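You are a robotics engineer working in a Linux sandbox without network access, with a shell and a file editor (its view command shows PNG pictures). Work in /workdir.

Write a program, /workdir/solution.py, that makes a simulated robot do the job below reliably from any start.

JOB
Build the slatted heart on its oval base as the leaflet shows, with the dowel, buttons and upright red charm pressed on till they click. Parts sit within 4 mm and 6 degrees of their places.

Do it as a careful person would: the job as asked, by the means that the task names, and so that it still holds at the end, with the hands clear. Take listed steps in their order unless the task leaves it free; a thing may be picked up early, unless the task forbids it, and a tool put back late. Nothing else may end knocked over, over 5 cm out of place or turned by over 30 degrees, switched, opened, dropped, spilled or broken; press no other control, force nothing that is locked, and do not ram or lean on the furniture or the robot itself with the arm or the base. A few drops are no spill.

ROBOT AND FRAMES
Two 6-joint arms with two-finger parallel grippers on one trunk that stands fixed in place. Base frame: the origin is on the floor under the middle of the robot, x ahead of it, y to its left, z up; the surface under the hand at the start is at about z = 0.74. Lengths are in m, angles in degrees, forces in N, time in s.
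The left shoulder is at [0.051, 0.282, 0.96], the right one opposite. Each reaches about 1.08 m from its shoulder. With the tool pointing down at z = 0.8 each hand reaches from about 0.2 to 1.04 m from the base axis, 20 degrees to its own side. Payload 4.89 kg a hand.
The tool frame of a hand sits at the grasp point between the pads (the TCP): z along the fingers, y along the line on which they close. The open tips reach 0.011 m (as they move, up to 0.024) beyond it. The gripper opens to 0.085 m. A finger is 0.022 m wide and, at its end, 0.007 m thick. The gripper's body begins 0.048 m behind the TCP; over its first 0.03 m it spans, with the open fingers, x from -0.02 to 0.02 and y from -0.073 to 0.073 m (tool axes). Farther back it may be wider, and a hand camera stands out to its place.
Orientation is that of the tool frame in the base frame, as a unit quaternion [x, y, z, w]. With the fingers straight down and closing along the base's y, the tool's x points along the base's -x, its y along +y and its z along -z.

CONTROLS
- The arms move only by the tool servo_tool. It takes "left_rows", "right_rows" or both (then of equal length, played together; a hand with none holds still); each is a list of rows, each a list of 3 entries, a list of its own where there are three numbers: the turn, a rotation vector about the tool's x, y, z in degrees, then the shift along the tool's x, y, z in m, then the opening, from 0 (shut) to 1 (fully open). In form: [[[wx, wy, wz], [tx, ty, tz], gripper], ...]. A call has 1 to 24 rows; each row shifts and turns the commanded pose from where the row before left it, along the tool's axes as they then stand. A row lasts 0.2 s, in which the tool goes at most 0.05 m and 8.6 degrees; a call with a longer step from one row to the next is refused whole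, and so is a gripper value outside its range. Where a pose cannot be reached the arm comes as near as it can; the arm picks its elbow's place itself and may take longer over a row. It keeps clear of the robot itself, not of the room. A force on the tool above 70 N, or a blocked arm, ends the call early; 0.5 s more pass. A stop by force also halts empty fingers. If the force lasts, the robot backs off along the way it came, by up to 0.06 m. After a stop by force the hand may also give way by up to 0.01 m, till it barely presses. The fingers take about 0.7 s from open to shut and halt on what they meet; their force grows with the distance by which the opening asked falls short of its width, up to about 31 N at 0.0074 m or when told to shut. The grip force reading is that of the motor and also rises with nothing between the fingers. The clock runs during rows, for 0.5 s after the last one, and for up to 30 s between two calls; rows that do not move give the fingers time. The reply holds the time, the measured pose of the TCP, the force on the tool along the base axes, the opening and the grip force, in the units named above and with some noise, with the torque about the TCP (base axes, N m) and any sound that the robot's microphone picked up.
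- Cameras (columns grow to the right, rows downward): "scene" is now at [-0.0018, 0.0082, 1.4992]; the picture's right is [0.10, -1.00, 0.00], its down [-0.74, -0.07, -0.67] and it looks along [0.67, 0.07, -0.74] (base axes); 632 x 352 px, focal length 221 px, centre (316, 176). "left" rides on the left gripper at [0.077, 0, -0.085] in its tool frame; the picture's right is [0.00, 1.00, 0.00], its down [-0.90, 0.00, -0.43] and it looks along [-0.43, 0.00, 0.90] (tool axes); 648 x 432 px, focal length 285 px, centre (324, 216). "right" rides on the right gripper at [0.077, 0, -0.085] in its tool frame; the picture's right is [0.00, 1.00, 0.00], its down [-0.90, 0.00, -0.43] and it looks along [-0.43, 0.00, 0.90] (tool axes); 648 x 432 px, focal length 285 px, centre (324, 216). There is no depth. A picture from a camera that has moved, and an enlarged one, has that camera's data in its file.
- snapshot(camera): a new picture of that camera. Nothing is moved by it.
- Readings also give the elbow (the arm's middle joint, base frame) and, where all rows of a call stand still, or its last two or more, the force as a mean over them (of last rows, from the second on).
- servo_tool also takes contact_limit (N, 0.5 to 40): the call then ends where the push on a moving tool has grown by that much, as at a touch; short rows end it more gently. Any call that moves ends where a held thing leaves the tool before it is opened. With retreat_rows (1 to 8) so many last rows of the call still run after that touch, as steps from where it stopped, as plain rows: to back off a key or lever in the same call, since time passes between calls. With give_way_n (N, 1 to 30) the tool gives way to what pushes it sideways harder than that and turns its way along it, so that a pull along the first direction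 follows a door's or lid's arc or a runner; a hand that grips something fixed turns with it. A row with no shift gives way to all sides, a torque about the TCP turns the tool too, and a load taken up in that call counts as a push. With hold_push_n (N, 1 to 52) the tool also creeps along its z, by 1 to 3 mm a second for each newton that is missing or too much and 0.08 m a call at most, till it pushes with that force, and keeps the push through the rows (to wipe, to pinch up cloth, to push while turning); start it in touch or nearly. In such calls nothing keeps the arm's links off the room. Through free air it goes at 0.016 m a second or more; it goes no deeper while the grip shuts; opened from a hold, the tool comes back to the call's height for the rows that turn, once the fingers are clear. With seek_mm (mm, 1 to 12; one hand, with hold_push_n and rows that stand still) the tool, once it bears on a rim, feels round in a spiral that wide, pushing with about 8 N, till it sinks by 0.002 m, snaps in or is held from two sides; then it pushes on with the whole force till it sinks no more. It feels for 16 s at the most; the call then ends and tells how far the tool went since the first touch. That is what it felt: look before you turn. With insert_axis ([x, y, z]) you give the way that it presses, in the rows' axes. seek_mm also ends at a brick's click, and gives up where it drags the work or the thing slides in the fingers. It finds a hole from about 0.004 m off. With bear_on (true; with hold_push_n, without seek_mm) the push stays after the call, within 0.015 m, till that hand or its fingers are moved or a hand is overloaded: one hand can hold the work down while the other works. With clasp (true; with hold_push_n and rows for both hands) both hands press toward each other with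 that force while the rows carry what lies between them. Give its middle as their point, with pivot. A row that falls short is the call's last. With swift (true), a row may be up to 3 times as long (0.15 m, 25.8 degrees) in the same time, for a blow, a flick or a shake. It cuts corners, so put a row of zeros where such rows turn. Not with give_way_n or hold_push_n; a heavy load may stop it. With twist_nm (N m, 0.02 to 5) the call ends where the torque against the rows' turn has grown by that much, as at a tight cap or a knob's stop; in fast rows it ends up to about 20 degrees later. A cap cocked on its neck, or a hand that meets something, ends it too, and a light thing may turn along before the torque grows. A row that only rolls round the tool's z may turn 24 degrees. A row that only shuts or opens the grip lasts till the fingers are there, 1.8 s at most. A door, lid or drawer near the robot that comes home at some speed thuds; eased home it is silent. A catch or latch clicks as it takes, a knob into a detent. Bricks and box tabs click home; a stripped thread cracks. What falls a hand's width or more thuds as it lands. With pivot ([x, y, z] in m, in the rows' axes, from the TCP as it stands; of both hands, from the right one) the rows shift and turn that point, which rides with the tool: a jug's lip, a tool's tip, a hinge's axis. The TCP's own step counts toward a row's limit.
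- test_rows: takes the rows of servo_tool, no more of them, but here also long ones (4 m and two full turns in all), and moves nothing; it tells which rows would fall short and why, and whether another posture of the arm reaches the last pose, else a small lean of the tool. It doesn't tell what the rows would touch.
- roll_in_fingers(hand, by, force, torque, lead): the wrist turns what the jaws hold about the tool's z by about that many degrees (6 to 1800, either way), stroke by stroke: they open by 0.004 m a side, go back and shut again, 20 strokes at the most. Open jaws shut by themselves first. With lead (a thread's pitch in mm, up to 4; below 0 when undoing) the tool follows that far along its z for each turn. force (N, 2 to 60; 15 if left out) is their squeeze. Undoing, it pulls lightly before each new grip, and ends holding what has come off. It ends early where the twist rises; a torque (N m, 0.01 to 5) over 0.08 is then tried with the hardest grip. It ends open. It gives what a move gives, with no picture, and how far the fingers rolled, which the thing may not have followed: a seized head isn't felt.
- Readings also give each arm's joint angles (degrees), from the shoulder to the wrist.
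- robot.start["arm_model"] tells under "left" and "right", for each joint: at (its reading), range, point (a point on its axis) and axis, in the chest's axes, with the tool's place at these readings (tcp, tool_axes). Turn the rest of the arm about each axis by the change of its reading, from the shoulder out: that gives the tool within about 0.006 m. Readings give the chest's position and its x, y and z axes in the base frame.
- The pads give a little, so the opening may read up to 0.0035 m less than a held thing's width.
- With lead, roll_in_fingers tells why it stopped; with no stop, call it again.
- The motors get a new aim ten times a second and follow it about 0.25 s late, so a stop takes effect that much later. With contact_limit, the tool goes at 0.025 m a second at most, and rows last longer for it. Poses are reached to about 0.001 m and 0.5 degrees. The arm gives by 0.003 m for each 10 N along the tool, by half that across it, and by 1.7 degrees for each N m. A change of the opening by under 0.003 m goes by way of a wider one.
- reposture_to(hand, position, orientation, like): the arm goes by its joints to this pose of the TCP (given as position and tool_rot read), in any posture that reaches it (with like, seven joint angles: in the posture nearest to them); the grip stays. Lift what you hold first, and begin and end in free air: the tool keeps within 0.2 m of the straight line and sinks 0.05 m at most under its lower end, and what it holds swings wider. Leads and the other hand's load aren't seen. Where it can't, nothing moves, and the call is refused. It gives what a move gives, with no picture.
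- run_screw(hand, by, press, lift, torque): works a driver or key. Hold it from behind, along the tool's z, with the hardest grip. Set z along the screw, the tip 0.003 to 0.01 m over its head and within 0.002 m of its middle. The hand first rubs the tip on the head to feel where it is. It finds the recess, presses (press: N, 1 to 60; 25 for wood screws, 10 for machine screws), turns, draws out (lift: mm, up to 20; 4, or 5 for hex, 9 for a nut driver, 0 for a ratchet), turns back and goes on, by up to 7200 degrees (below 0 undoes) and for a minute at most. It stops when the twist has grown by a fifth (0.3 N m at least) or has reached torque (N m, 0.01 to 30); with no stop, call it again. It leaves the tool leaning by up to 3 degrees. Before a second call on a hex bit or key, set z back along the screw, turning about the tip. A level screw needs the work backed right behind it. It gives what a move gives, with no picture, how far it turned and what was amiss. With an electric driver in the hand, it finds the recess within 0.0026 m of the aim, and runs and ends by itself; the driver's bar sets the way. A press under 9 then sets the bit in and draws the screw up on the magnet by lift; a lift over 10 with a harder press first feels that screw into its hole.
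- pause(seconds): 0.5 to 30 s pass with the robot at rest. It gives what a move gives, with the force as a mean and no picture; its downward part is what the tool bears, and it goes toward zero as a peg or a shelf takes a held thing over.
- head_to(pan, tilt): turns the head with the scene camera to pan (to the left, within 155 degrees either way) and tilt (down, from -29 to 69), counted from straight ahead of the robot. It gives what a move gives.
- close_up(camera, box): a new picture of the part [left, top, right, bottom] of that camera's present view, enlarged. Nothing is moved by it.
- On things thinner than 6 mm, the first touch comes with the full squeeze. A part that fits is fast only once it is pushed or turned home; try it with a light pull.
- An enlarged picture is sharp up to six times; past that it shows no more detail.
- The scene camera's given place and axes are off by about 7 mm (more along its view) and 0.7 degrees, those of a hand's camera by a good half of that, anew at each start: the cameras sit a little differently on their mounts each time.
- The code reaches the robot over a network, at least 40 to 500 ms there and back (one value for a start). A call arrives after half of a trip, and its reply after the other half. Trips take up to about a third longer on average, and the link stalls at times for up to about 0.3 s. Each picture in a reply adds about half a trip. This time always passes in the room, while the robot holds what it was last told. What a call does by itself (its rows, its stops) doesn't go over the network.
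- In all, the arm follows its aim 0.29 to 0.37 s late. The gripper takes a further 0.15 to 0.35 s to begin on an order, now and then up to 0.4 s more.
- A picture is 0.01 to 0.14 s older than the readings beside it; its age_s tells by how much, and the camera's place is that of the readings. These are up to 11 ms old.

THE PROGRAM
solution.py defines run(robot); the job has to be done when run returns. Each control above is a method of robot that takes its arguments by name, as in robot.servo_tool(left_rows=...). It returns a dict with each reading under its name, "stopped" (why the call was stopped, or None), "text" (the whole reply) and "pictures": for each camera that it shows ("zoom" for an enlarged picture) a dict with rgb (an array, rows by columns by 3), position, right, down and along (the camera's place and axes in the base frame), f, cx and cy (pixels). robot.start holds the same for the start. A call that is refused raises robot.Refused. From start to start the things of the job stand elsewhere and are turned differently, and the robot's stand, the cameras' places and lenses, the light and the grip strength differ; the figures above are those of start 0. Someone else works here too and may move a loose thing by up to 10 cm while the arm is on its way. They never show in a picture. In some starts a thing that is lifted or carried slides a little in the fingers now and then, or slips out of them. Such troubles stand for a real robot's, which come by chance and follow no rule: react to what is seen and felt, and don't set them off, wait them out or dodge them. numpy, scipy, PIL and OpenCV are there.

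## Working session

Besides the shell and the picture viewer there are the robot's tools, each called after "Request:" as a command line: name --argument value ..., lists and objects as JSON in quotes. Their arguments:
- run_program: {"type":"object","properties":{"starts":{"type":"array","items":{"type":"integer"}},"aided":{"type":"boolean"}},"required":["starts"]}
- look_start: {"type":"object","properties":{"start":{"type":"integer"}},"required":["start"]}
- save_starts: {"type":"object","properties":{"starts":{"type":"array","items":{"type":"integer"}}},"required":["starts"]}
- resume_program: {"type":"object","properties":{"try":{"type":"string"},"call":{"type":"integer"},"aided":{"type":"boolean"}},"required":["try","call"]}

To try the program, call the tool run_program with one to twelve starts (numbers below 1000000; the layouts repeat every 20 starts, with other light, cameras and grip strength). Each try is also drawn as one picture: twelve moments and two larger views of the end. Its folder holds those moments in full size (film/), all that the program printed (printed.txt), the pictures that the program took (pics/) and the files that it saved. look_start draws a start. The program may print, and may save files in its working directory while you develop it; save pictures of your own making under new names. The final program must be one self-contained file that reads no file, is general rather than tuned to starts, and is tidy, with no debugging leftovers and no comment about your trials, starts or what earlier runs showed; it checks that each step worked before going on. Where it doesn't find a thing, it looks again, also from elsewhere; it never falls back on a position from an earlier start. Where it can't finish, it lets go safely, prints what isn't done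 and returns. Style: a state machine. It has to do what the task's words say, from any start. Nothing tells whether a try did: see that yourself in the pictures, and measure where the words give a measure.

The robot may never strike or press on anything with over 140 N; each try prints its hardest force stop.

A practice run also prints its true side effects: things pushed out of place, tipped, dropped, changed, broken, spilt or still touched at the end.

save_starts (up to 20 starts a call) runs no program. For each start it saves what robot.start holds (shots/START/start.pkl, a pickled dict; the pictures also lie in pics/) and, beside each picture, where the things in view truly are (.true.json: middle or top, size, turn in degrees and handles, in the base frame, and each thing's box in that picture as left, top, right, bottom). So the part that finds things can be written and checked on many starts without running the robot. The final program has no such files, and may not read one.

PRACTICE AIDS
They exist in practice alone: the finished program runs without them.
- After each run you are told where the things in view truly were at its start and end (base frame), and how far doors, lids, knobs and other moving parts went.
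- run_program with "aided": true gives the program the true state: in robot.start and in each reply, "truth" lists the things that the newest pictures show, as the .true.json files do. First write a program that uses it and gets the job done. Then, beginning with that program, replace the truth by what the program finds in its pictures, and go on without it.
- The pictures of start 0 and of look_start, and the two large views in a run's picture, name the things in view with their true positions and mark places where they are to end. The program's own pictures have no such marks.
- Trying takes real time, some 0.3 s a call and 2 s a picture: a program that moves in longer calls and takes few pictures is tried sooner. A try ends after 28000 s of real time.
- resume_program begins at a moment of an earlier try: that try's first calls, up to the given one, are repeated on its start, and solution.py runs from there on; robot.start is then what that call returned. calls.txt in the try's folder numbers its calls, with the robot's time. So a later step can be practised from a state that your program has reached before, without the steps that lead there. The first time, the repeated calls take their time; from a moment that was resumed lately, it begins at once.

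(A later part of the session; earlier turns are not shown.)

```bash
cd /workdir; cat dev/src/20_body.py dev/src/39_planner.py
```

```text
# ------------------------------------------------- the arms' reach and bulk

HANDS = ("left", "right")
MIRROR = {"left": np.array([1.0, -1.0, 1.0]), "right": np.ones(3)}
SHOULDER = np.array([60.0, -420.0, 960.0])
UPPER_ARM, FOREARM, SIDESTEP, WRIST, TOOL = 425.0, 392.0, 134.0, 100.0, 242.0
JOINT_LOW = np.array([-165.0, -90.0, 10.0, -62.0, -165.0, -171.0])
JOINT_HIGH = np.array([165.0, 108.0, 158.0, 269.0, 165.0, 171.0])
JOINT_COST = np.array([1.6, 1.6, 1.2, 0.9, 0.9, 0.6])
WRIST_STRAIGHT = 14.0
FULL_GAP = 85.0
DETOURS = np.array([(-15, 0, 50), (-33, 0, 110), (-30, -110, 30), (-54, 0, 180), (-40, -200, 70), (-78, 0, 260),
                    (-100, -60, 60), (0, -300, 150)], float)
NOMINAL_MOUNT = shift(77, 0, -85) @ turn(Y, -25.47) @ turn(Z, 90)
TRUNK = [box((-200, 175), (-600, 600), (700, 800)), box((-80, 20), (-50, 50), (800, 1600), 45)]


def fingertip(gap):
    """How far the fingertips reach beyond the grasp point."""
    return np.interp(gap, [0, 17, 26, 34, 43, 51, 60, 68, 77, 85],
                     [24.0, 24.35, 24.0, 23.4, 22.3, 20.95, 19.1, 17.0, 14.1, 11.0])


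def joints_for(hand, poses, flipped=False):
    """Joint angles for tool poses; rows of NaN where the arm cannot take the pose."""
    poses = np.reshape(poses, (-1, 4, 4))
    x, z, tcp = (poses[:, :3, k] * MIRROR[hand] for k in (0, 2, 3))
    centre = tcp - TOOL * z - SHOULDER
    sign = -1.0 if flipped else 1.0
    with np.errstate(invalid="ignore"):
        pan = np.arctan2(centre[:, 1], centre[:, 0]) - np.arcsin(SIDESTEP / length(centre[:, :2]))
        out = np.c_[np.cos(pan), np.sin(pan), np.zeros(len(pan))]
        side = np.cross(Z, out)
        link = sign * unit(np.cross(z, side))
        wrist = centre - WRIST * link
        reach, rise = (wrist * out).sum(1), wrist[:, 2]
        elbow = np.arccos((reach ** 2 + rise ** 2 - UPPER_ARM ** 2 - FOREARM ** 2)
                          / (2 * UPPER_ARM * FOREARM))
        lift = np.arctan2(reach, rise) - np.arctan2(FOREARM * np.sin(elbow),
                                                    UPPER_ARM + FOREARM * np.cos(elbow))
        pitch = lift + elbow - np.arctan2(-link[:, 2], (link * out).sum(1))
        bend = sign * np.arccos(np.clip((z * side).sum(1), -1, 1))
        roll = np.arctan2((np.cross(x, link) * z).sum(1), -(link * x).sum(1))
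        joints = np.degrees(np.c_[pan, lift, elbow, pitch, bend, roll])
        joints[:, 3] = wrap(joints[:, 3] - 104) + 104
        usable = ((joints > JOINT_LOW) & (joints < JOINT_HIGH)).all(1)
        usable &= np.abs(joints[:, 4]) > WRIST_STRAIGHT + 3
    joints[~usable] = np.nan
    return joints


def forward(hand, joints):
    """Tool poses and the centres of the balls that stand for the arm's links."""
    pan, lift, elbow, pitch, bend, roll = np.radians(np.reshape(joints, (-1, 6))).T[..., None]
    out = np.cos(pan) * X + np.sin(pan) * Y
    side = np.cross(Z, out)
    upper = UPPER_ARM * (np.sin(lift) * out + np.cos(lift) * Z)
    lower = FOREARM * (np.sin(lift + elbow) * out + np.cos(lift + elbow) * Z)
    link = np.cos(lift + elbow - pitch) * out - np.sin(lift + elbow - pitch) * Z
    z = np.cos(bend) * side + np.sin(bend) * np.cross(side, link)
    x = -np.cos(roll) * link - np.sin(roll) * np.cross(z, link)
    wrist = SHOULDER + upper + lower + SIDESTEP * side
    centre = wrist + WRIST * link
    balls = [SHOULDER + 138 * side + k * upper for k in np.linspace(0, 1, 7)]
    balls += [SHOULDER + 7 * side + upper + k * lower for k in np.linspace(0, 1, 9)]
    balls += [wrist - k * side for k in (150, 85, 42)]
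    balls += [wrist + k * link for k in (-25, 15, 55)]
    balls += [centre + k * z for k in (-25, 10, 45, 80)]
    mirror = MIRROR[hand]
    poses = np.tile(np.eye(4), (len(pan), 1, 1))
    poses[:, :3, 0], poses[:, :3, 2] = x * mirror, z * mirror
    poses[:, :3, 1] = np.cross(z * mirror, x * mirror)
    poses[:, :3, 3] = (centre + TOOL * z) * mirror
    return poses, np.stack(balls, 1) * mirror


LINK_RADII = np.array([72] + [62] * 5 + [72] * 2 + [52] * 8 + [47] * 6 + [43] * 4, float)
UPPER_LINKS, FOREARM_LINKS = 7, 16
LINK_MARGINS = np.array([14] * 6 + [28] + [14] * 19, float)


def finger_balls(gap):
    """Balls (x, y, z, radius) that stand for the two fingers, in the tool's frame."""
    tip, balls = fingertip(gap), []
    for side in (-1, 1):
        pad = gap / 2
        balls += [(x, side * (pad + 3.5), tip - z, 3.5)
                  for x in (-7.5, -2.5, 2.5, 7.5) for z in (3.5, 9, 15, 22, 32)]
        balls += [(x, side * (pad + y), tip, 0) for x in (-11, 11) for y in (0, 7)]
        balls += [(x, side * (pad + 7), tip - z, 6) for x in (-3, 3) for z in (12, 19, 27)]
    return np.array(balls)


def hand_balls(gap):
    """Balls that stand for the finger links, the gripper's body and the camera."""
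    balls = [(0, y, -68, 20) for y in (-24, 0, 24)] + [(0, 0, -102, 39), (0, 0, -130, 41)]
    balls += [(82, y, -96, 17) for y in (-4, 4)] + [(56, 0, -111, 12)]
    balls += [(-42, 0, z, 15) for z in (-84, -104)]
    for side in (-1, 1):
        root = np.array([0, side * (gap / 2 + 10), fingertip(gap) - 41])
        knee = np.array([0, side * (gap / 2 + 26), fingertip(gap) - 52])
        elbow = np.array([0, side * (55 + gap / 12), -68 - gap / 6])
        ways = ((root, (0, side * 13, -62), 9, 10), (knee, elbow, 4, 11), (root, knee, 4, 10),
                (elbow, (0, side * 30, -88), 4, 13))
        for start, end, wide, radius in ways:
            for point in np.linspace(start, end, 3):
                balls += [(x, point[1], point[2], radius) for x in (-wide, wide)]
    return np.array(balls, float)


def carried(poses, balls):
    return np.einsum("nij,kj->nki", poses[:, :3, :3], balls[:, :3]) + poses[:, None, :3, 3]


def room_around(points, radii, boxes):
    """For each set of balls, the least distance to any of the boxes; exact up to 40 mm."""
    room = np.full(len(points), 40.0)
    if not boxes:
        return room
    poses, half = np.array([piece.pose for piece in boxes]), np.array([piece.half for piece in boxes])
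    reach = (np.abs(poses[:, :3, :3]) @ half[..., None])[..., 0] + [[piece.rounding + 40] for piece in boxes]
    low, high = (points - radii[:, None]).min(1), (points + radii[:, None]).max(1)
    near = ((low[:, None] < poses[:, :3, 3] + reach) & (high[:, None] > poses[:, :3, 3] - reach)).all(2)
    for k in np.flatnonzero(near.any(0)):
        sets = near[:, k]
        room[sets] = np.minimum(room[sets], (boxes[k].distance(points[sets]) - radii).min(1))
    return room


class Space:
    """The room that one arm has among the obstacles, with what it holds."""

    def __init__(self, hand, gap, boxes, other_arm, load=()):
        self.hand, self.gap, self.boxes, self.other_arm = hand, gap, boxes, other_arm
        self.fence = None
        self.fingers, self.body = finger_balls(gap), hand_balls(gap)
        self.load = np.vstack([np.zeros((0, 4))] + [piece.balls() for piece in load])

    def room(self, joints, fingers_meet=None):
        """Least clearance in each posture; the fingers count against the given boxes only."""
        poses, links = forward(self.hand, joints)
        body = carried(poses, self.body)
        small = np.vstack([self.fingers, self.load])
        tips = carried(poses, small)
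        bulk = np.concatenate([links[:, UPPER_LINKS:], body], 1)
        radii = np.r_[LINK_RADII[UPPER_LINKS:], self.body[:, 3]]
        table = box((100, 2000), (-2000, 2000), (0, TABLE))
        rooms = [room_around(links[:, UPPER_LINKS:], LINK_RADII[UPPER_LINKS:] + 6,
                             self.boxes + TRUNK + [table]),
                 room_around(links[:, :UPPER_LINKS], LINK_RADII[:UPPER_LINKS], TRUNK[1:]),
                 room_around(body, self.body[:, 3] + 3, self.boxes + TRUNK + [table]),
                 room_around(tips, small[:, 3],
                             self.boxes + TRUNK + [table] if fingers_meet is None else fingers_meet)]
        whole = np.concatenate([links[:, :UPPER_LINKS], bulk, tips[:, ::3]], 1)
        sizes = np.r_[LINK_RADII[:UPPER_LINKS], radii, small[::3, 3]]
        first = len(LINK_RADII)
        apart = cdist(whole.reshape(-1, 3), self.other_arm[:, :3]) - self.other_arm[:, 3]
        apart[:, :first] -= LINK_MARGINS
        apart = apart.min(1).reshape(len(poses), -1) - sizes
        apart[:, :first] -= LINK_MARGINS
        rooms.append(apart.min(1))
        own = length(whole[:, first:, None] - links[:, None, :FOREARM_LINKS]) - LINK_RADII[:FOREARM_LINKS]
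        rooms.append((own.min(2) - sizes[first:]).min(1))
        return np.min(rooms, 0)

    def between(self, start, end, step):
        count = int(np.ceil((np.abs(end - start) * JOINT_COST).max() / step)) + 1
        return np.linspace(start, end, max(count, 2))

    def route(self, start, goal, margin):
        """Postures that lead from start to goal by straight joint moves, or None."""
        ends = np.array([start, goal])
        scant = np.minimum(self.room(ends) - 1, margin)

        def free(a, b):
            way = self.between(a, b, 1.6)
            points = forward(self.hand, way)[0][:, :3, 3]
            if self.fence is not None and ((points < self.fence[0]) | (points > self.fence[1])).any():
                return False
            away = np.abs((way[:, None] - ends) * JOINT_COST).max(2)
            wanted = np.minimum(margin, (scant + 0.8 * np.maximum(away - 2, 0)).min(1))
            return all((self.room(way[k::4]) >= wanted[k::4]).all() for k in range(min(4, len(way))))

        if free(start, goal):
            return [start, goal]
        leaving, arriving = [start], [goal]
        for offset in DETOURS:
            for end, exits, others in ((start, leaving, arriving), (goal, arriving, leaving)):
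                via = self.shifted(end, offset * MIRROR[self.hand])
                if np.isnan(via).any() or not free(end, via):
                    continue
                exits.append(via)
                for other in others:
                    if free(via, other):
                        return [start, *(via, other)[::1 if exits is leaving else -1], goal]
        return self.search(leaving, arriving, free)

    def shifted(self, joints, offset):
        return joints_for(self.hand, shift(offset) @ forward(self.hand, joints)[0][0], joints[4] < 0)[0]

    @staticmethod
    def search(leaving, arriving, free):
        """Grows a tree from either end and its exits till the two meet, then cuts the corners."""
        dice = np.random.default_rng(1)
        low = np.maximum(np.min(leaving + arriving, 0) - 30, JOINT_LOW)
        high = np.minimum(np.max(leaving + arriving, 0) + 30, JOINT_HIGH)
        trees = [[[exits[0], via] for via in exits] for exits in (leaving, arriving)]
        for attempt in range(800):
            grown, other = trees[attempt % 2], trees[1 - attempt % 2]
            aim = dice.uniform(low, high)
            branch = min(grown, key=lambda path: length((path[-1] - aim) * JOINT_COST))
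            step = aim - branch[-1]
            tip = branch[-1] + step * min(1, dice.uniform(8, 45) / length(step * JOINT_COST))
            if abs(tip[4]) < WRIST_STRAIGHT + 3 or not free(branch[-1], tip):
                continue
            grown.append(branch + [tip])
            nearest = min(other, key=lambda path: length((path[-1] - tip) * JOINT_COST))
            if free(tip, nearest[-1]):
                path = (grown[-1] + nearest[::-1])[::1 - 2 * (attempt % 2)]
                short = [0]
                while short[-1] < len(path) - 1:
                    ahead = range(len(path) - 1, short[-1] + 1, -1)
                    short.append(next((k for k in ahead if free(path[short[-1]], path[k])), short[-1] + 1))
                return [path[k] for k in short]
        return None


# ------------------------------------------------------------------- planning

APPROACH, LOOK_GAP = 60.0, 40.0
STUBBORN = 3
PARKED = {hand: joints_for(hand, downward((380, y, 1190), 180, 0))[0] for hand, y in zip(HANDS, (400, -400))}
OTHER = dict(zip(HANDS, HANDS[::-1]))


def arm_balls(hand, joints, gap):
    """A whole arm as balls (x, y, z, radius) in the base frame."""
    poses, links = forward(hand, joints)
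    tool = np.vstack([hand_balls(gap), finger_balls(gap)[::3]])
    return np.c_[np.vstack([links[0], carried(poses, tool)[0]]), np.r_[LINK_RADII, tool[:, 3]]]


@dataclass
class Stroke:
    """A checked straight way of the tool: its pose at the work and the posture to begin in."""
    pose: np.ndarray
    joints: np.ndarray
    cost: float
    gap: float


@dataclass
class Plan:
    thing: Thing
    hand: str
    grip: Grip
    stroke: Stroke
    cost: float


def best_stroke(space, poses, way, fingers_meet, postures=(False,), like=None, limit=np.inf):
    """Of some tool poses, the one whose way is free and the easiest to reach, or None."""
    like = PARKED[space.hand] if like is None else like
    ways = np.array([way(pose) for pose in poses])
    options = []
    for flipped in postures:
        joints = joints_for(space.hand, ways, flipped).reshape(len(ways), -1, 6)
        effort = length((joints[:, 0] - like) * JOINT_COST) / 30 + 5 * flipped
        effort += np.maximum(np.abs(joints[..., 5]).max(1) - 155, 0) / 3 + np.maximum(28 - joints[..., 2].min(1), 0) / 2
        smooth = np.abs(np.diff(joints, axis=1)).max((1, 2)) < 40
        options += [(effort[k], poses[k], joints[k]) for k in np.flatnonzero(smooth)]
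    best = None
    for effort, pose, joints in sorted(options, key=lambda option: option[0]):
        if effort >= (best.cost if best else limit):
            break
        room = space.room(joints, fingers_meet).min()
        cost = effort + 2.5 * max(0, 5 - room)
        if room > 0.3 and cost < (best.cost if best else limit):
            best = Stroke(pose, joints[0], cost, space.gap)
    return best


def pick_way(pose):
    return [pose @ shift(0, 0, -back) for back in (APPROACH, 35, 18, 7, 0)] + [shift(0, 0, up) @ pose for up in (25, APPROACH)]


def put_way(pose):
    return pick_way(pose)[::-1]


class Planner:
    """Finds strokes for one arm among the scene's things, the other arm standing as given."""

    def __init__(self, scene, hand, other_arm=None):
        self.scene, self.hand = scene, hand
        self.other_arm = arm_balls(OTHER[hand], PARKED[OTHER[hand]], FULL_GAP) if other_arm is None else other_arm

    def space(self, gap, without=(), load=()):
        return Space(self.hand, gap, self.scene.obstacles(without), self.other_arm, load)

    def at_table(self, thing, poses, width, way, like=None, limit=np.inf):
        """The best stroke to take a thing from where it lies, or to leave it there."""
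        level = self.scene.level(BUTTON, place(thing.pose))
        tips = finger_balls(width)
        poses = [pose for pose in poses if (apply(pose, tips[:, :3])[:, 2] - tips[:, 3]).min() > level + 0.2]
        best = None
        for spare, penalty in ((11, 0), (6, 5)) if poses else ():
            space = self.space(min(width + spare, FULL_GAP), [thing])
            standing_up = [piece for piece in space.boxes if piece.top > level + 1]
            found = best_stroke(space, poses, way, standing_up, like=like, limit=(best.cost if best else limit) - penalty)
            if found:
                best, best.cost = found, found.cost + penalty
        return best

    def pick(self, thing, grip, like=None, limit=np.inf):
        poses = [thing.pose @ spin @ grip.pose for spin in thing.kind.spins]
        return self.at_table(thing, poses, grip.width, pick_way, like, limit)

    def put(self, thing, hold, width):
        """The best stroke to lay a thing down; a slanted grip lets go a little above the face."""
        poses = [thing.pose @ spin @ inverse(hold) for spin in thing.kind.spins]
        return (self.at_table(thing, poses, width, put_way)
                or self.at_table(thing, [shift(0, 0, 4.5) @ pose for pose in poses], width, put_way))

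    def drag(self, thing, offset, from_behind):
        """The best stroke to move a thing along with the shut fingers, set behind it or pressed on its top."""
        def way(pose):
            return [shift(0, 0, up) @ shift(share * offset) @ pose
                    for share, up in ((0, APPROACH), (0, 20), (0, 0), (0.3, 0), (0.6, 0), (1, 0), (1, APPROACH))]

        height = thing.boxes()[0].top
        touches = [(thing.middle[:2], height, side) for side in range(0, 360, 30)]
        if from_behind:
            ahead, outline = unit(offset), outline_of(thing)
            rear = ((thing.middle - outline[:, :3]) @ ahead + outline[:, 3]).max()
            height = self.scene.level(BUTTON, thing.middle) + 3
            touches = [((thing.middle - (rear + half + 1.5) * ahead)[:2], z, np.degrees(np.arctan2(ahead[1], ahead[0])) + side)
                       for z in (height, (height + thing.middle[2]) / 2 + 2.5) for side, half in ((0, 11), (90, 7), (180, 11), (270, 7))]
        poses = [grip((*spot, z + abs(tilt) / 6), side, tilt, 0).pose for spot, z, side in touches for tilt in (0, -15, 15, 30)]
        space = self.space(0, [thing])
        return best_stroke(space, poses, way, [piece for piece in space.boxes if piece.top > height - 2])

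    def mount(self, seat, hold, width, like=None):
        """The best stroke that brings a part, held like this, to its seat."""
        seated = self.scene.host(seat).pose @ seat.pose
        outward = seated[:3, :3] @ seat.axis
        last = DEEP_GRIP + SLAT + 3 if seat.kind in SLATS else 0

        def way(pose):
            ahead = [shift(out * outward) @ pose for out in np.linspace(seat.travel + LOOK_GAP, last, 6)]
            return ahead + [ahead[-1] @ shift(0, 0, -back) for back in (25, APPROACH)]

        poses = [seated @ spin @ inverse(hold) for spin in seat.kind.spins]
        space = self.space(width + 7)
        passed = self.scene.obstacles([self.scene.host(seat)]) if seat.kind is BEAD else space.boxes
        return best_stroke(space, poses, way, passed, (False, True), like)

    def steady(self):
        """The best stroke to take hold of the frame from behind."""
        frame = self.scene.find_built(FRAME)
        ideal = self.scene.stand.pose @ FRAME_SEAT.pose
        space = self.space(FULL_GAP - 3, [frame])
        found = []
        for grip in STEADYING_GRIPS:
            stroke = best_stroke(space, [ideal @ grip.pose], lambda pose: pick_way(pose)[:5], [])
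            found += [(stroke.cost + grip.cost, stroke)] if stroke else []
        return min(found, key=lambda option: option[0])[1] if found else None

    def mountable(self, seat):
        """The grips with which the part can be mounted, each with that stroke, best first."""
        pairs = [(grip, self.mount(seat, inverse(grip.pose), grip.width)) for grip in seat.kind.grips]
        return sorted((pair for pair in pairs if pair[1]), key=lambda pair: pair[0].cost + pair[1].cost)

    def fetch(self, thing, mountable, like=None):
        """The best plan to pick a thing up with one of these grips, or None."""
        best = None
        for grip, mount in mountable:
            spent = grip.cost + mount.cost
            stroke = self.pick(thing, grip, like, best.cost - spent if best else np.inf)
            if stroke:
                best = Plan(thing, self.hand, grip, stroke, spent + stroke.cost)
        return best

    def look_at(self, point, distance, directions):
        """A free posture from which the camera sees the point, from the first direction that has one."""
        space = self.space(FULL_GAP)
        for side, tilt in directions:
            ray = place(NOMINAL_MOUNT) + distance * turn(Y, -12)[:3, 2]
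            joints = joints_for(self.hand, downward(point, side, tilt) @ shift(-ray))[0]
            if not np.isnan(joints).any() and joints[2] > 20 and space.room(joints)[0] > 15:
                return joints
        return None


def planner_for(scene, hand, seat):
    """The planner for mounting a part with this hand, the other steadying the frame if need be."""
    if not seat.in_front:
        return Planner(scene, hand)
    hold = Planner(scene, OTHER[hand]).steady()
    return hold and Planner(scene, hand, arm_balls(OTHER[hand], joints_for(OTHER[hand], hold.pose)[0], 68))


class Prospects:
    """The ways in which the hands could fetch and mount the part for one seat."""

    def __init__(self, scene, seat):
        self.scene, self.seat, self.known = scene, seat, {}

    def grips(self, hand):
        if hand not in self.known:
            planner = planner_for(self.scene, hand, self.seat)
            self.known[hand] = planner, planner.mountable(self.seat) if planner else []
        return self.known[hand]

    def best(self, things, first_hand=None, enough=np.inf):
        """The best plan for any of the things; the second hand counts if the first has none that is easy enough."""
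        first_hand = first_hand or ("left" if self.seat.kind in SLATS else "right")
        found = []
        for penalty, hand in ((0, first_hand), (5, OTHER[first_hand])):
            planner, options = self.grips(hand)
            plans = [planner.fetch(thing, options) for thing in things] if options else []
            found += [(plan.cost + penalty - 5 * plan.thing.quality, plan) for plan in plans if plan]
            if found and min(cost for cost, _ in found) < enough:
                break
        return min(found, key=lambda option: option[0])[1] if found else None


def workable(scene, site):
    """Whether the arms can do the hardest steps on a heart that stands near this site."""
    for number, hand, drift in ((5, "left", (14, 6)), (16, "right", (-6, -6)), (17, "right", (14, -6)), (4, "right", (0, 0)),
                                (8, "left", (-6, 6)), (9, "right", (14, -6)), (15, "right", (0, 0))):
        seat = LEAFLET_ORDER[number]
        planner = planner_for(scene.with_heart(finished_heart(shift(*drift, 0) @ site)[:number], []), hand, seat)
        if not planner or not any(planner.mount(seat, inverse(grip.pose), grip.width) for grip in seat.kind.grips):
            return False
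    return True


def choose_site(scene, stand):
    """A pose for the stand between the trays, its heart facing the robot."""
    stuck = [thing for thing in scene.loose if thing.handled >= STUBBORN and thing is not stand]
    fixed = [piece for thing in (*scene.trays, scene.leaflet, *stuck) for piece in thing.boxes()]
    others = np.array([place(thing.pose) for thing in scene.loose if thing is not stand])
    outline = oval(0, 3)
    sites = np.array([flat(x, y, TABLE, yaw) for x in np.arange(scene.edge + 72, scene.high[0] - 40, 15)
                      for y in np.arange(*(tray.pose[1, 3] for tray in scene.trays), 8) for yaw in range(-110, -69, 10)])
    room = room_around(carried(sites, outline), np.zeros(len(outline)), fixed)
    crowd = np.clip(3 - cdist(sites[:, :3, 3], others) / 55, 0, 1).sum(1)
    ideal = np.clip(scene.edge + 150, 550, 600)
    costs = [abs(site[0, 3] - ideal) / 18 + abs(heading(site) + 90) / 5 for site in sites] + crowd + np.maximum(25 - room, 0) / 3
    for k in [k for k in np.argsort(costs) if room[k] > 7][:600:3]:
        if workable(scene, sites[k]):
            return sites[k]
    raise Trouble("there is no room to build between the trays")


def outline_of(thing):
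    return np.vstack([piece.balls() for piece in thing.boxes()])


def room_for(thing, boxes):
    outline = outline_of(thing)
    return room_around(outline[None, :, :3], outline[:, 3], boxes)[0]


def blocked(scene, site):
    """Whether a part that could not be moved lies on the site."""
    return any(thing.handled >= STUBBORN and room_for(thing, Thing(STAND, site).boxes()) < 7
               for thing in scene.loose if thing.kind is not STAND)


def in_the_way(scene, site):
    """The loose parts that lie on this site, or could not be fetched in their turn for the stand on it."""
    whole = finished_heart(site)
    loose = [thing for thing in scene.loose if thing.kind is not STAND]
    for kind in (*SLATS, FRAME, CHARM, BEAD, BUTTON):
        step = max(k for k, seat in enumerate(LEAFLET_ORDER) if seat.kind is kind)
        prospects = Prospects(scene.with_heart(whole[:step], loose), LEAFLET_ORDER[step])
        for thing in scene.all(kind):
            if thing.handled < STUBBORN and length(place(thing.pose) - place(site)) < 280:
                if room_for(thing, whole[0].boxes()) < 14 or not prospects.best([thing]):
                    yield thing, prospects


def ways_out(scene, thing):
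    """Offsets by which a thing can slide to where it has more room, the shortest first."""
    level = scene.level(thing.kind, place(thing.pose))
    boxes = [piece for piece in scene.obstacles([thing]) if piece.top > level + 1]
    scant = min(room_for(thing, boxes), 2) - 0.5
    for distance in (20, 35, 55, 80):
        ways = [(offset, [room_for(Thing(thing.kind, shift(share * offset) @ thing.pose), boxes)
                          for share in np.linspace(0, 1, distance // 6 + 1)])
                for offset in at_height(circle(distance, count=16), 0)]
        for offset, rooms in sorted(ways, key=lambda way: -way[1][-1]):
            if min(rooms) > scant and thing.middle[0] + offset[0] > scene.edge + 30:
                yield offset


def free_spots(scene, thing, rest=0):
    """Poses in which the thing could lie well clear of everything, the handiest first."""
    kind = thing.kind
    outline = outline_of(Thing(kind, np.eye(4)))
    handy = place(scene.trays[kind in SLATS].pose) * (1, 0.8, 1) - (40, 0, 0)
    handy[0] = np.clip(handy[0], 480, 680)
    spots = [flat(x, y, scene.level(kind, (x, y, TABLE)), yaw - 90)
             for x in np.arange(scene.edge + 50, scene.high[0], 30) for y in np.arange(scene.low[1] - 80, scene.high[1], 30)
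             for yaw in kind.headings(rest, 45)]
    spots.sort(key=lambda spot: length(place(spot) - handy) + length(place(spot) - place(thing.pose)) / 2
               + abs(wrap(heading(spot) + 90)) / 4)
    levels = np.array([spot[2, 3] for spot in spots])
    spots = np.array(spots) @ kind.rests[rest]
    points = carried(spots, outline)
    room = np.zeros(len(spots))
    for level in np.unique(levels):
        room[levels == level] = room_around(points[levels == level], outline[:, 3],
                                            [piece for piece in scene.obstacles([thing]) if piece.top > level + 1])
    room[(points[..., 0].min(1) < scene.edge + 25) | (levels > TABLE + 15)] = 0
    return [*spots[room > 26], *spots[(room > 12) & (room <= 26)]]
```

```bash
cd /workdir; cat dev/src/60_job.py; cat dev/src/35_parts.py
```

```text
# --------------------------------------------------------- the state machine

class State(enum.Enum):
    CALIBRATE = "find how the hands' cameras sit"
    SURVEY = "find the trays, the leaflet and the parts"
    CHOOSE = "decide what comes next"
    ARRANGE = "make room and set the stand where both arms can work on it"
    SHIFT = "lay a part so that it can be gripped for mounting"
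    FETCH = "pick the next part up"
    MOUNT = "put the part in its place"
    PUSH = "push the part home"
    CHECK = "see that the part sits"
    RECOVER = "get straight after a setback"
    FINISH = "let go and look the heart over"
    GIVE_UP = "let go safely and tell what is not done"
    DONE = "stop"


class Job:
    """Each state has a method of its name, which returns the state that follows."""
    PATIENCE = 12

    def __init__(self, robot):
        self.cell = Cell(robot)
        self.step, self.setbacks, self.trouble, self.site = 0, 0, None, None
        self.prospects, self.plan, self.arm = None, None, None
        self.clicked, self.pushes, self.posture, self.faults = False, 0, None, []

    @property
    def scene(self):
        return self.cell.scene

    @property
    def seat(self):
        return LEAFLET_ORDER[self.step]

    def run(self, state=State.CALIBRATE):
        while state is not State.DONE:
            try:
                state = getattr(self, state.name.lower())()
            except Trouble as trouble:
                print(f"Could not {state.value}: {trouble}.")
                self.trouble, self.setbacks, state = trouble, self.setbacks + 1, State.RECOVER
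            if self.setbacks > self.PATIENCE and state is not State.DONE:
                state = State.GIVE_UP

    def calibrate(self):
        arms = self.cell.arms.values()
        for arm in arms:
            arm.lift(1180 - arm.pose[2, 3], 45)
        for arm in arms:
            for pose in SURVEY_POSES[arm.hand]:
                self.cell.go(arm, joints_for(arm.hand, pose)[0])
                if arm.calibrate():
                    break
        return State.SURVEY

    def survey(self):
        looks = []
        for arm in reversed(self.cell.arms.values()):
            for pose in SURVEY_POSES[arm.hand]:
                aside = turn(Z, 12 * self.setbacks * (-1) ** self.setbacks)
                self.cell.go(arm, joints_for(arm.hand, pose @ aside)[0])
                looks.append(self.cell.look(arm))
        trays = find_trays(looks)
        if len(trays) < 2:
            raise Trouble("the trays do not show")
        leaflet = find_leaflet(looks, np.mean([place(tray.pose) for tray in trays], 0))
        self.cell.scene = Scene(trays, leaflet.pose, find_table_edge(looks, trays))
        for look in looks:
            self.scene.update(*look)
        self.cell.search((*PARTS, DOWEL))
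        return State.CHOOSE

    def choose(self):
        if self.step == len(LEAFLET_ORDER):
            return State.FINISH
        if self.step > 0 and not self.scene.built:
            return State.ARRANGE
        if self.seat.host is BASE and self.scene.lacks(BASE):
            raise Missing(BASE, None)
        if self.arm and self.arm.held is self.seat.kind:
            return State.MOUNT
        things = self.scene.all(self.seat.kind)
        if not things:
            raise Missing(self.seat.kind, None)
        self.prospects = Prospects(self.scene, self.seat)
        steadier = self.cell.steadier
        self.plan = self.prospects.best(things, steadier and OTHER[steadier.hand], enough=15)
        return State.FETCH if self.plan else State.SHIFT

    def arrange(self):
        scene = self.scene
        if self.site is None or blocked(scene, self.site):
            self.site = choose_site(scene, scene.stand)
        for thing, prospects in in_the_way(scene, self.site):
            self.clear_away(thing, prospects)
            return State.ARRANGE
        stand = self.cell.relocate(scene.stand, [self.site])
        if not stand:
            self.site = None
            raise Trouble("the stand cannot be set on its site")
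        scene.loose.remove(stand)
        scene.built.append(stand)
        self.setbacks = 0
        return State.CHOOSE

    def clear_away(self, thing, prospects):
        """Lays a thing where it can be fetched from, turns it a step toward its proper rest, or drags it free."""
        thing.handled += 1
        rest = thing.rest - 1 if thing.rest and thing.kind.turning_grips else 0
        spots = free_spots(prospects.scene, thing, rest)[:240:3]
        if not self.cell.relocate(thing, (spot for spot in spots if rest or prospects.best([Thing(thing.kind, spot)], enough=99))):
            self.cell.drag(thing)

    def shift(self):
        self.setbacks += 1
        self.cell.unsteady()
        self.clear_away(min(self.scene.all(self.seat.kind), key=lambda thing: thing.handled), self.prospects)
        return State.CHOOSE

    def fetch(self):
        self.arm = self.cell.arms[self.plan.hand]
        if self.seat.in_front:
            self.cell.steady(self.cell.other(self.arm))
        elif self.seat.kind is FRAME:
            self.cell.find_stand([self.arm, self.cell.other(self.arm)])
        self.cell.pick(self.arm, self.plan.thing, self.prospects.grips(self.plan.hand)[1])
        return State.MOUNT

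    def mount(self):
        if self.seat.in_front:
            self.cell.steady(self.cell.other(self.arm))
        self.clicked, self.pushes = self.cell.mount(self.arm, self.seat), 0
        self.posture = self.arm.joints
        return State.PUSH if self.seat.kind in SLATS else State.CHECK

    def push(self):
        self.cell.go(self.arm, self.posture)
        self.clicked = self.cell.push_home(self.arm, self.seat, self.seat.force + 3 * self.pushes)
        self.pushes += 1
        return State.CHECK

    def check(self):
        """A part sits once it has clicked; one that has no click must be seen in its place,
        or at least be missing from the table."""
        seat, name = self.seat, self.seat.kind.name
        misfit = self.cell.misfit(self.arm, seat)
        if misfit is None and not self.clicked:
            self.cell.search([seat.kind], place(self.scene.host(seat).pose))
            if not self.scene.lacks(seat.kind):
                raise Trouble(f"the {name} has fallen off")
        fits = self.clicked if seat.clicks else misfit is None or misfit[0] < 4 and misfit[1] < 6
        if not fits and seat.force and self.pushes < 3:
            return State.PUSH
        if not fits:
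            self.faults.append(f"the {name} of step {self.step + 1} does not sit as it should")
        self.scene.build_in(seat)
        self.cell.shunned, self.cell.bumps = [], 0
        self.step, self.setbacks = self.step + 1, 0
        return State.CHOOSE

    def recover(self):
        trouble, cell = self.trouble, self.cell
        if self.scene is None:
            return State.SURVEY
        if not isinstance(trouble, Missing):
            cell.empty_hands()
        elif trouble.kind is STAND or self.scene.find_built(trouble.kind) and not self.scene.still_needed(trouble.kind):
            cell.unsteady()
            cell.find_stand(cell.free_arms(place(self.scene.stand.pose)))
        else:
            if trouble.point is None:
                cell.unsteady()
            cell.search([trouble.kind], trouble.point)
        return State.CHOOSE

    def finish(self):
        cell = self.cell
        helper = cell.steadier or cell.other(self.arm)
        cell.unsteady()
        cell.find_stand([helper, self.arm])
        if (cell.twist(helper) or cell.twist(self.arm) or 0) > 3.5 and self.setbacks < 2:
            cell.steady(helper)
            raise Trouble("the frame was turned on its dowel and has been set square")
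        for arm in cell.arms.values():
            cell.park(arm)
        print("Not done: " + "; ".join(self.faults) + "." if self.faults else "The heart is built.")
        return State.DONE

    def give_up(self):
        cell = self.cell
        for let_go in (cell.empty_hands, cell.unsteady, *(lambda arm=arm: cell.park(arm) for arm in cell.arms.values())):
            try:
                let_go()
            except Trouble as trouble:
                print(f"Could not get clear: {trouble}.")
        undone = ", ".join(seat.kind.name for seat in LEAFLET_ORDER[self.step:]) or "the last look at the heart"
        print("Not done: " + "; ".join([undone, *self.faults]) + ".")
        return State.DONE


def run(robot):
    Job(robot).run()
# ------------------------------------------------------------------ the parts
# A part's z axis points away from the face that it lies on; y is its "up" in the heart.

@dataclass(eq=False)
class Grip:
    """The tool's pose in a part's frame, the width between the pads there, and a penalty."""
    pose: np.ndarray
    width: float
    cost: float = 0.0


def grip(tip, side, tilt, width, cost=0.0, offset=0.0):
    """A grip with the shut fingertips at a point, the pads slid sideways by the offset."""
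    return Grip(downward(tip, side, tilt) @ shift(offset, 0, -fingertip(width)), width, cost)


def low_grips(y, width, sides, leans, above=1.3, x=0.0, cost=0.0):
    """Grips whose fingertips end this far above the face that the part lies on;
    each lean is a tilt with an offset."""
    return [grip((x, y, above + (10 - offset * np.sign(tilt)) * np.sin(np.radians(abs(tilt)))), side, tilt, width,
                 cost + abs(tilt) / 5 + abs(offset) / 2, offset)
            for side in sides for tilt, offset in leans]


def tilted(*tilts):
    return [(tilt, 0) for tilt in tilts]


def turning_grips(y, width):
    """Slanted grips with which a small part is laid over from one rest to the next."""
    return [grip((0, y, 4.8), 90 * way, tilt * way, width) for tilt in (45, 135) for way in (1, -1)]


def tipped(angle, height, middle):
    """A way to rest: turned about x, with a point of the part's axis at this height."""
    return shift(0, 0, height) @ turn(X, -angle) @ shift(0, 0, -middle)


@dataclass(eq=False)
class Kind:
    """How a kind of thing looks, what room it takes, how it can be held and how it can rest
    on a level face. The first rest is the proper one."""
    name: str
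    colour: str
    layers: list
    bulk: list
    grips: list = ()
    period: float = 360.0
    count: int = 1
    rests: tuple = (np.eye(4),)
    turning_grips: list = ()

    @property
    def round(self):
        return self.period < 45

    def headings(self, rest, step):
        """The headings, this far apart, in which it looks different in a rest."""
        if abs(self.rests[rest][2, 2]) < 0.9:
            return np.arange(0, 360, step)
        return np.arange(0, self.period, self.period if self.round else step)

    @property
    def spins(self):
        """The turns about z that leave it looking the same."""
        return [turn(Z, angle) for angle in np.arange(0, 360, self.period)]


@dataclass(eq=False)
class Thing:
    kind: Kind
    pose: np.ndarray
    quality: float = 1.0
    handled: int = 0

    @property
    def middle(self):
        return apply(self.pose, place(self.kind.bulk[0].pose))

    @property
    def rest(self):
        """The number of the rest that it is nearest to."""
        return int(np.argmin([abs(rest[2, 2] - self.pose[2, 2]) for rest in self.kind.rests]))

    def boxes(self):
        return [piece.moved(self.pose) for piece in self.kind.bulk]

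    def layers(self, counts=True):
        return [layer.moved(self.pose, counts) for layer in self.kind.layers]


def rims(*rings):
    return Layer([Wire(np.vstack([sides_of(ring) for ring in rings]))])


def square(half, z):
    return at_height(rectangle((-half, half), (-half, half)), z)


def oval(inset, z):
    return at_height(circle(1, count=64) * (87.7 - inset, 63.5 - inset), z)


def lump(*rings):
    return Lump(np.vstack(rings))


def peg(x, y, bottom, top):
    return turned([(2.95, bottom), (2.95, top - 1.4), (1.7, top)], x, y, count=16)


def slat(name, right_half, pieces, held, extras=()):
    """A slat, its origin between the holes. Held lists the places (x, lowest y, highest y)
    where the pads can span it; between the rails they can reach past its back."""
    holes = rims(*(at_height(circle(3.6, x, count=20), SLAT) for x in (-PEG_X, PEG_X)))
    grips = []
    for x, *span in held:
        across = np.mean(span), np.ptp(span), (0, 180)
        grips += low_grips(*across, [(0, offset) for offset in ((0,) if x else (0, -2, 2, -4, 4))], -DEEP_GRIP, x, abs(x) / 12)
        grips += low_grips(*across, tilted(-12, 12), -DEEP_GRIP, x, 2 + abs(x) / 12)
        grips += [] if x else low_grips(*across, SHALLOW_LEANS, 0.8, cost=SHALLOW_COST)
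    return Kind(f"{name} slat", name, [Layer([Prism(mirrored(right_half), 0, SLAT)]), holes, *extras],
                [box((-half, half), span, (0, SLAT)) for half, span in pieces], grips)


SLAT, FRAME_DEPTH, PEG_LENGTH, PEG_X, CHARM_X = 6.0, 18.0, 14.0, 27.0, 70.0
DEEP_GRIP, SHALLOW_COST = 4.0, 25.0
SMALL_PART_LEANS = ((0, 0), (0, 4), (0, -4), (12, 0), (-12, 0), (12, 4), (-12, -4), (22, 4), (-22, -4), (-28, -6))
SHALLOW_LEANS = ((0, 0), (8, 4), (-8, -4), (18, 6), (-18, -6))
PEG_ROWS = (-60.4, -26.5, 12.5, 56.4)
DOWEL_LENGTH, BEAD_HEIGHT = 199.0, 23.0

BASE = Kind("oval base", "black",
            [Layer([lump(oval(0, 0), oval(0, 6.9), oval(2.6, 9.5)), lump(oval(6.4, 8), oval(6.4, 16.3), oval(9.2, 19))]),
             rims(square(7.25, 18.5))],
            [box((-x, x), (-y, y), (0, 19), 3) for x, y in ((88, 24), (80, 41), (66, 55), (42, 64))], period=180)
ROD = Layer([lump(square(4.85, 20), square(4.85, 150)),
             lump(square(4.85, 150), square(4.85, 197.7), square(3.5, DOWEL_LENGTH)),
             lump(square(10.75, 14.5), square(10.75, 18.3), square(8.9, 20.2))])
DOWEL = Kind("dowel", "black", [Layer([lump(square(5.7, 0), square(6.85, 2), square(6.85, 14.5)), *ROD.shapes])],
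             [box((-5, 5), (-5, 5), (20, DOWEL_LENGTH)), box((-11, 11), (-11, 11), (0, 20))],
             [grip((0, 0, 75), 0, tilt, 10, cost, -3) for tilt, cost in ((-45, 0), (-55, 2), (-39, 2), (-68, 6))],
             period=90, rests=(tipped(92, 8, 100),))
STAND = Kind("base with its dowel", "black", [BASE.layers[0], ROD.moved(shift(0, 0, 5))],
             BASE.bulk + [piece.moved(shift(0, 0, 5)) for piece in DOWEL.bulk],
             [grip((0, 0, 172), side, tilt, 10, abs(tilt) / 15) for side in (0, 90) for tilt in (0, -20, -40)], period=180)
BEAD = Kind("bead", "wood",
            [Layer([turned([(np.sqrt(15 ** 2 - z ** 2), 11.5 + z) for z in np.linspace(-11.5, 11.5, 9)])]),
             rims(at_height(circle(7.5), BEAD_HEIGHT))],
            [box((-14.5, 14.5), (-14.5, 14.5), (0, BEAD_HEIGHT), 10)],
            [Grip(downward((0, 0, 11.5), 0, tilt) @ shift(4 * np.sign(tilt), 0, -17.5), 29, cost)
             for tilt, cost in ((56, 0), (-40, 1), (-48, 2), (64, 3))],
            period=15, count=3, rests=(np.eye(4), tipped(60, 15, 11.5), tipped(90, 15, 11.5)))
FRAME = Kind("frame", "wood",
             [Layer([Prism(mirrored([(0, -45.3), (20.1, -45.3), (20.1, -70.3), (33.9, -70.3),
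                                     (33.9, 70.3), (20.1, 70.3), (20.1, 14.6), (0, 14.6)]), 0, FRAME_DEPTH)]),
              Layer([peg(x, y, FRAME_DEPTH, FRAME_DEPTH + PEG_LENGTH) for x in (-PEG_X, PEG_X) for y in PEG_ROWS])],
             [box((-34, 34), (-70.5, 70.5), (0, FRAME_DEPTH))]
             + [box((x - 3, x + 3), (-63.5, 59.5), (FRAME_DEPTH, FRAME_DEPTH + PEG_LENGTH)) for x in (-PEG_X, PEG_X)],
             low_grips(-10, 68, (-90,), tilted(0, 12, 24, -12), 3) + low_grips(-10, 68, (90,), tilted(0, -12), 3))
BLACK = slat("black", [(102.6, -19.3), *circle(50.2, 52, -17, 10, 128, 13), (12.6, 15), (6, 7.6), (0, -1)],
             [(103, (-19.5, 10)), (88, (10, 33))], [(0, -19.3, 13.5), (-52, -19.3, 33.2), (52, -19.3, 33.2)])
PURPLE = slat("purple", [(99.3, -15.3), (103, 0), (103.8, 15.4)], [(104, (-15.5, 15.5))],
              [(x, -15.3, 15.4) for x in (0, -44, 44)], [Layer([peg(CHARM_X, 0, SLAT, PEG_LENGTH)])])
BLUE = slat("blue", [(75.6, -13.7), (87.1, 0), (96.1, 14)], [(96, (-14, 14))], [(x, -13.7, 14) for x in (0, -44, 44)])
WHITE = slat("white", [(0, -49.1), (67.3, 11.5)], [(67, (-9, 11.5)), (44, (-29, -9)), (22, (-49, -29))], [(0, -49.1, 11.5)])
BUTTON = Kind("button", "wood",
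              [Layer([turned([(7.97, 0), (7.97, 8.7), (7.45, 10.3), (6.83, 11.4), (5.5, 12.3), (3, 12.9)])])],
              [box((-8, 8), (-8, 8), (0, 13), 5)],
              low_grips(0, 16, (0,), SMALL_PART_LEANS, 2), period=15, count=8,
              rests=(np.eye(4), tipped(90, 8, 6.5), tipped(180, 6.5, 6.5)), turning_grips=turning_grips(-0.8, 16))
CHARM = Kind("charm", "red",
             [Layer([Prism(mirrored([(0, -14.7), (1.2, -14.3), *circle(8.5, 8.4, 6.5, -42, 150, 14), (0, 9)]), 0, 13)])],
             [box((-17, 17), (-2, 15), (0, 13), 5), box((-9, 9), (-15, 0), (0, 13), 5)],
             low_grips(0.2, 29.7, (0, 180), SMALL_PART_LEANS, 3) + low_grips(6.5, 34, (-90, 90), SMALL_PART_LEANS, 3, cost=8),
             rests=(np.eye(4), tipped(90, 15, 6.5), tipped(180, 6.5, 6.5)), turning_grips=turning_grips(6.2, 34))
HOLDER = Kind("dowel holder", "wood", [Layer([lump(square(19.8, 0), square(19.8, 12.3))])],
              [box((-20, 20), (-20, 20), (0, 12.5))], period=90)
WALL_SPANS = ([(span, (-160, 160), (0, 17)) for span in ((-140, -134), (134, 140))]
              + [((-140, 140), span, (0, 17)) for span in ((-160, -154), (154, 160))])
TRAY = Kind("tray", "green", [Layer([block((-139.7, 139.7), (-159.7, 159.7), (1, 16.3))])],
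            [box((-140, 140), (-160, 160), (0, 5))] + [box(*spans) for spans in WALL_SPANS], period=180, count=2)
TRAY_WALLS = [Layer([block(np.array(x) * 0.997, np.array(y) * 0.997, (10, 16))]) for x, y, _ in WALL_SPANS]
RAIL_SPANS = [((x - 4, x + 4), (-145, 145 if abs(x) < 50 else 80), (5, 13)) for x in (-75, -17, 17, 75)]
RAILS = Kind("rails", "wood", [Layer([block(*spans) for spans in RAIL_SPANS])], [box(*spans) for spans in RAIL_SPANS])
LEAFLET = Kind("leaflet", "white", [Layer([Lump([(x, y, z) for x in (-210, 210) for y, z in ((-95, 0), (58, 265))])])],
               [Box(shift(0, -18, 132) @ turn(X, -30), (214, 6, 156)), box((-214, 214), (-95, 100), (0, 8)),
                box((-214, 214), (0, 100), (0, 160))])
SLATS = (WHITE, BLUE, PURPLE, BLACK)
SMALL_PARTS = (CHARM, BEAD, BUTTON)
PARTS = (BASE, FRAME, *SLATS, *SMALL_PARTS)
PEG_ENDS = Layer([peg(x, 0, SLAT, PEG_LENGTH) for x in (-PEG_X, PEG_X)])


@dataclass(eq=False)
class Seat:
    """Where a part belongs on its host. It comes in against its own axis and is engaged
    for the last stretch of the travel; the force is the push that it takes to get there."""
    kind: Kind
    host: Kind
    pose: np.ndarray
    axis: np.ndarray
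    travel: float
    force: float = 0.0
    clicks: bool = False

    @property
    def in_front(self):
        return self.host in (FRAME, PURPLE)

    @property
    def contacts(self):
        """The points of the part that meet the host first."""
        if self.kind in SLATS:
            return [(-PEG_X, 0, 0), (PEG_X, 0, 0)]
        return [(0, -45, 9) if self.kind is FRAME else (0, 0, 0)]

    def out(self, host_pose, distance):
        """The part's pose at this distance before its seat."""
        return host_pose @ self.pose @ shift(distance * self.axis)


FRAME_SEAT = Seat(FRAME, STAND, shift(0, 9, 214) @ turn(X, 90), Y, 35)
LEAFLET_ORDER = [
    Seat(DOWEL, BASE, shift(0, 0, 5), Z, 14, 9, clicks=True),
    *(Seat(BEAD, STAND, shift(0, 0, 25.6 + k * BEAD_HEIGHT), Z, 178.4 - k * BEAD_HEIGHT) for k in range(3)),
    FRAME_SEAT,
    *(Seat(kind, FRAME, shift(0, y, FRAME_DEPTH), Z, PEG_LENGTH, 2.5) for kind, y in zip(SLATS, PEG_ROWS)),
    *(Seat(BUTTON, FRAME, shift(x, y, FRAME_DEPTH + SLAT), Z, 8, 6, clicks=True)
      for y in PEG_ROWS[::-1] for x in (-PEG_X, PEG_X)),
    Seat(CHARM, PURPLE, shift(CHARM_X, 0, SLAT), Z, 8, 6, clicks=True)]
STEADYING_GRIPS = [Grip(shift(0, y, FRAME_DEPTH - 2 - 10 * np.cos(np.radians(lean))) @ turn(X, 90 - lean)
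                        @ turn(Z, side) @ shift(0, 0, -fingertip(68)), 68, cost)
                   for y, lean, cost in ((-12, 35, 0), (-12, 45, 1), (0, 25, 3), (33, 16, 8)) for side in (90, -90)]


def finished_heart(stand):
    """All parts in their places on a stand with this pose."""
    things = [Thing(STAND, stand)]
    for seat in LEAFLET_ORDER[1:]:
        host = next(thing for thing in things if thing.kind is seat.host)
        things.append(Thing(seat.kind, host.pose @ seat.pose))
    return things
```

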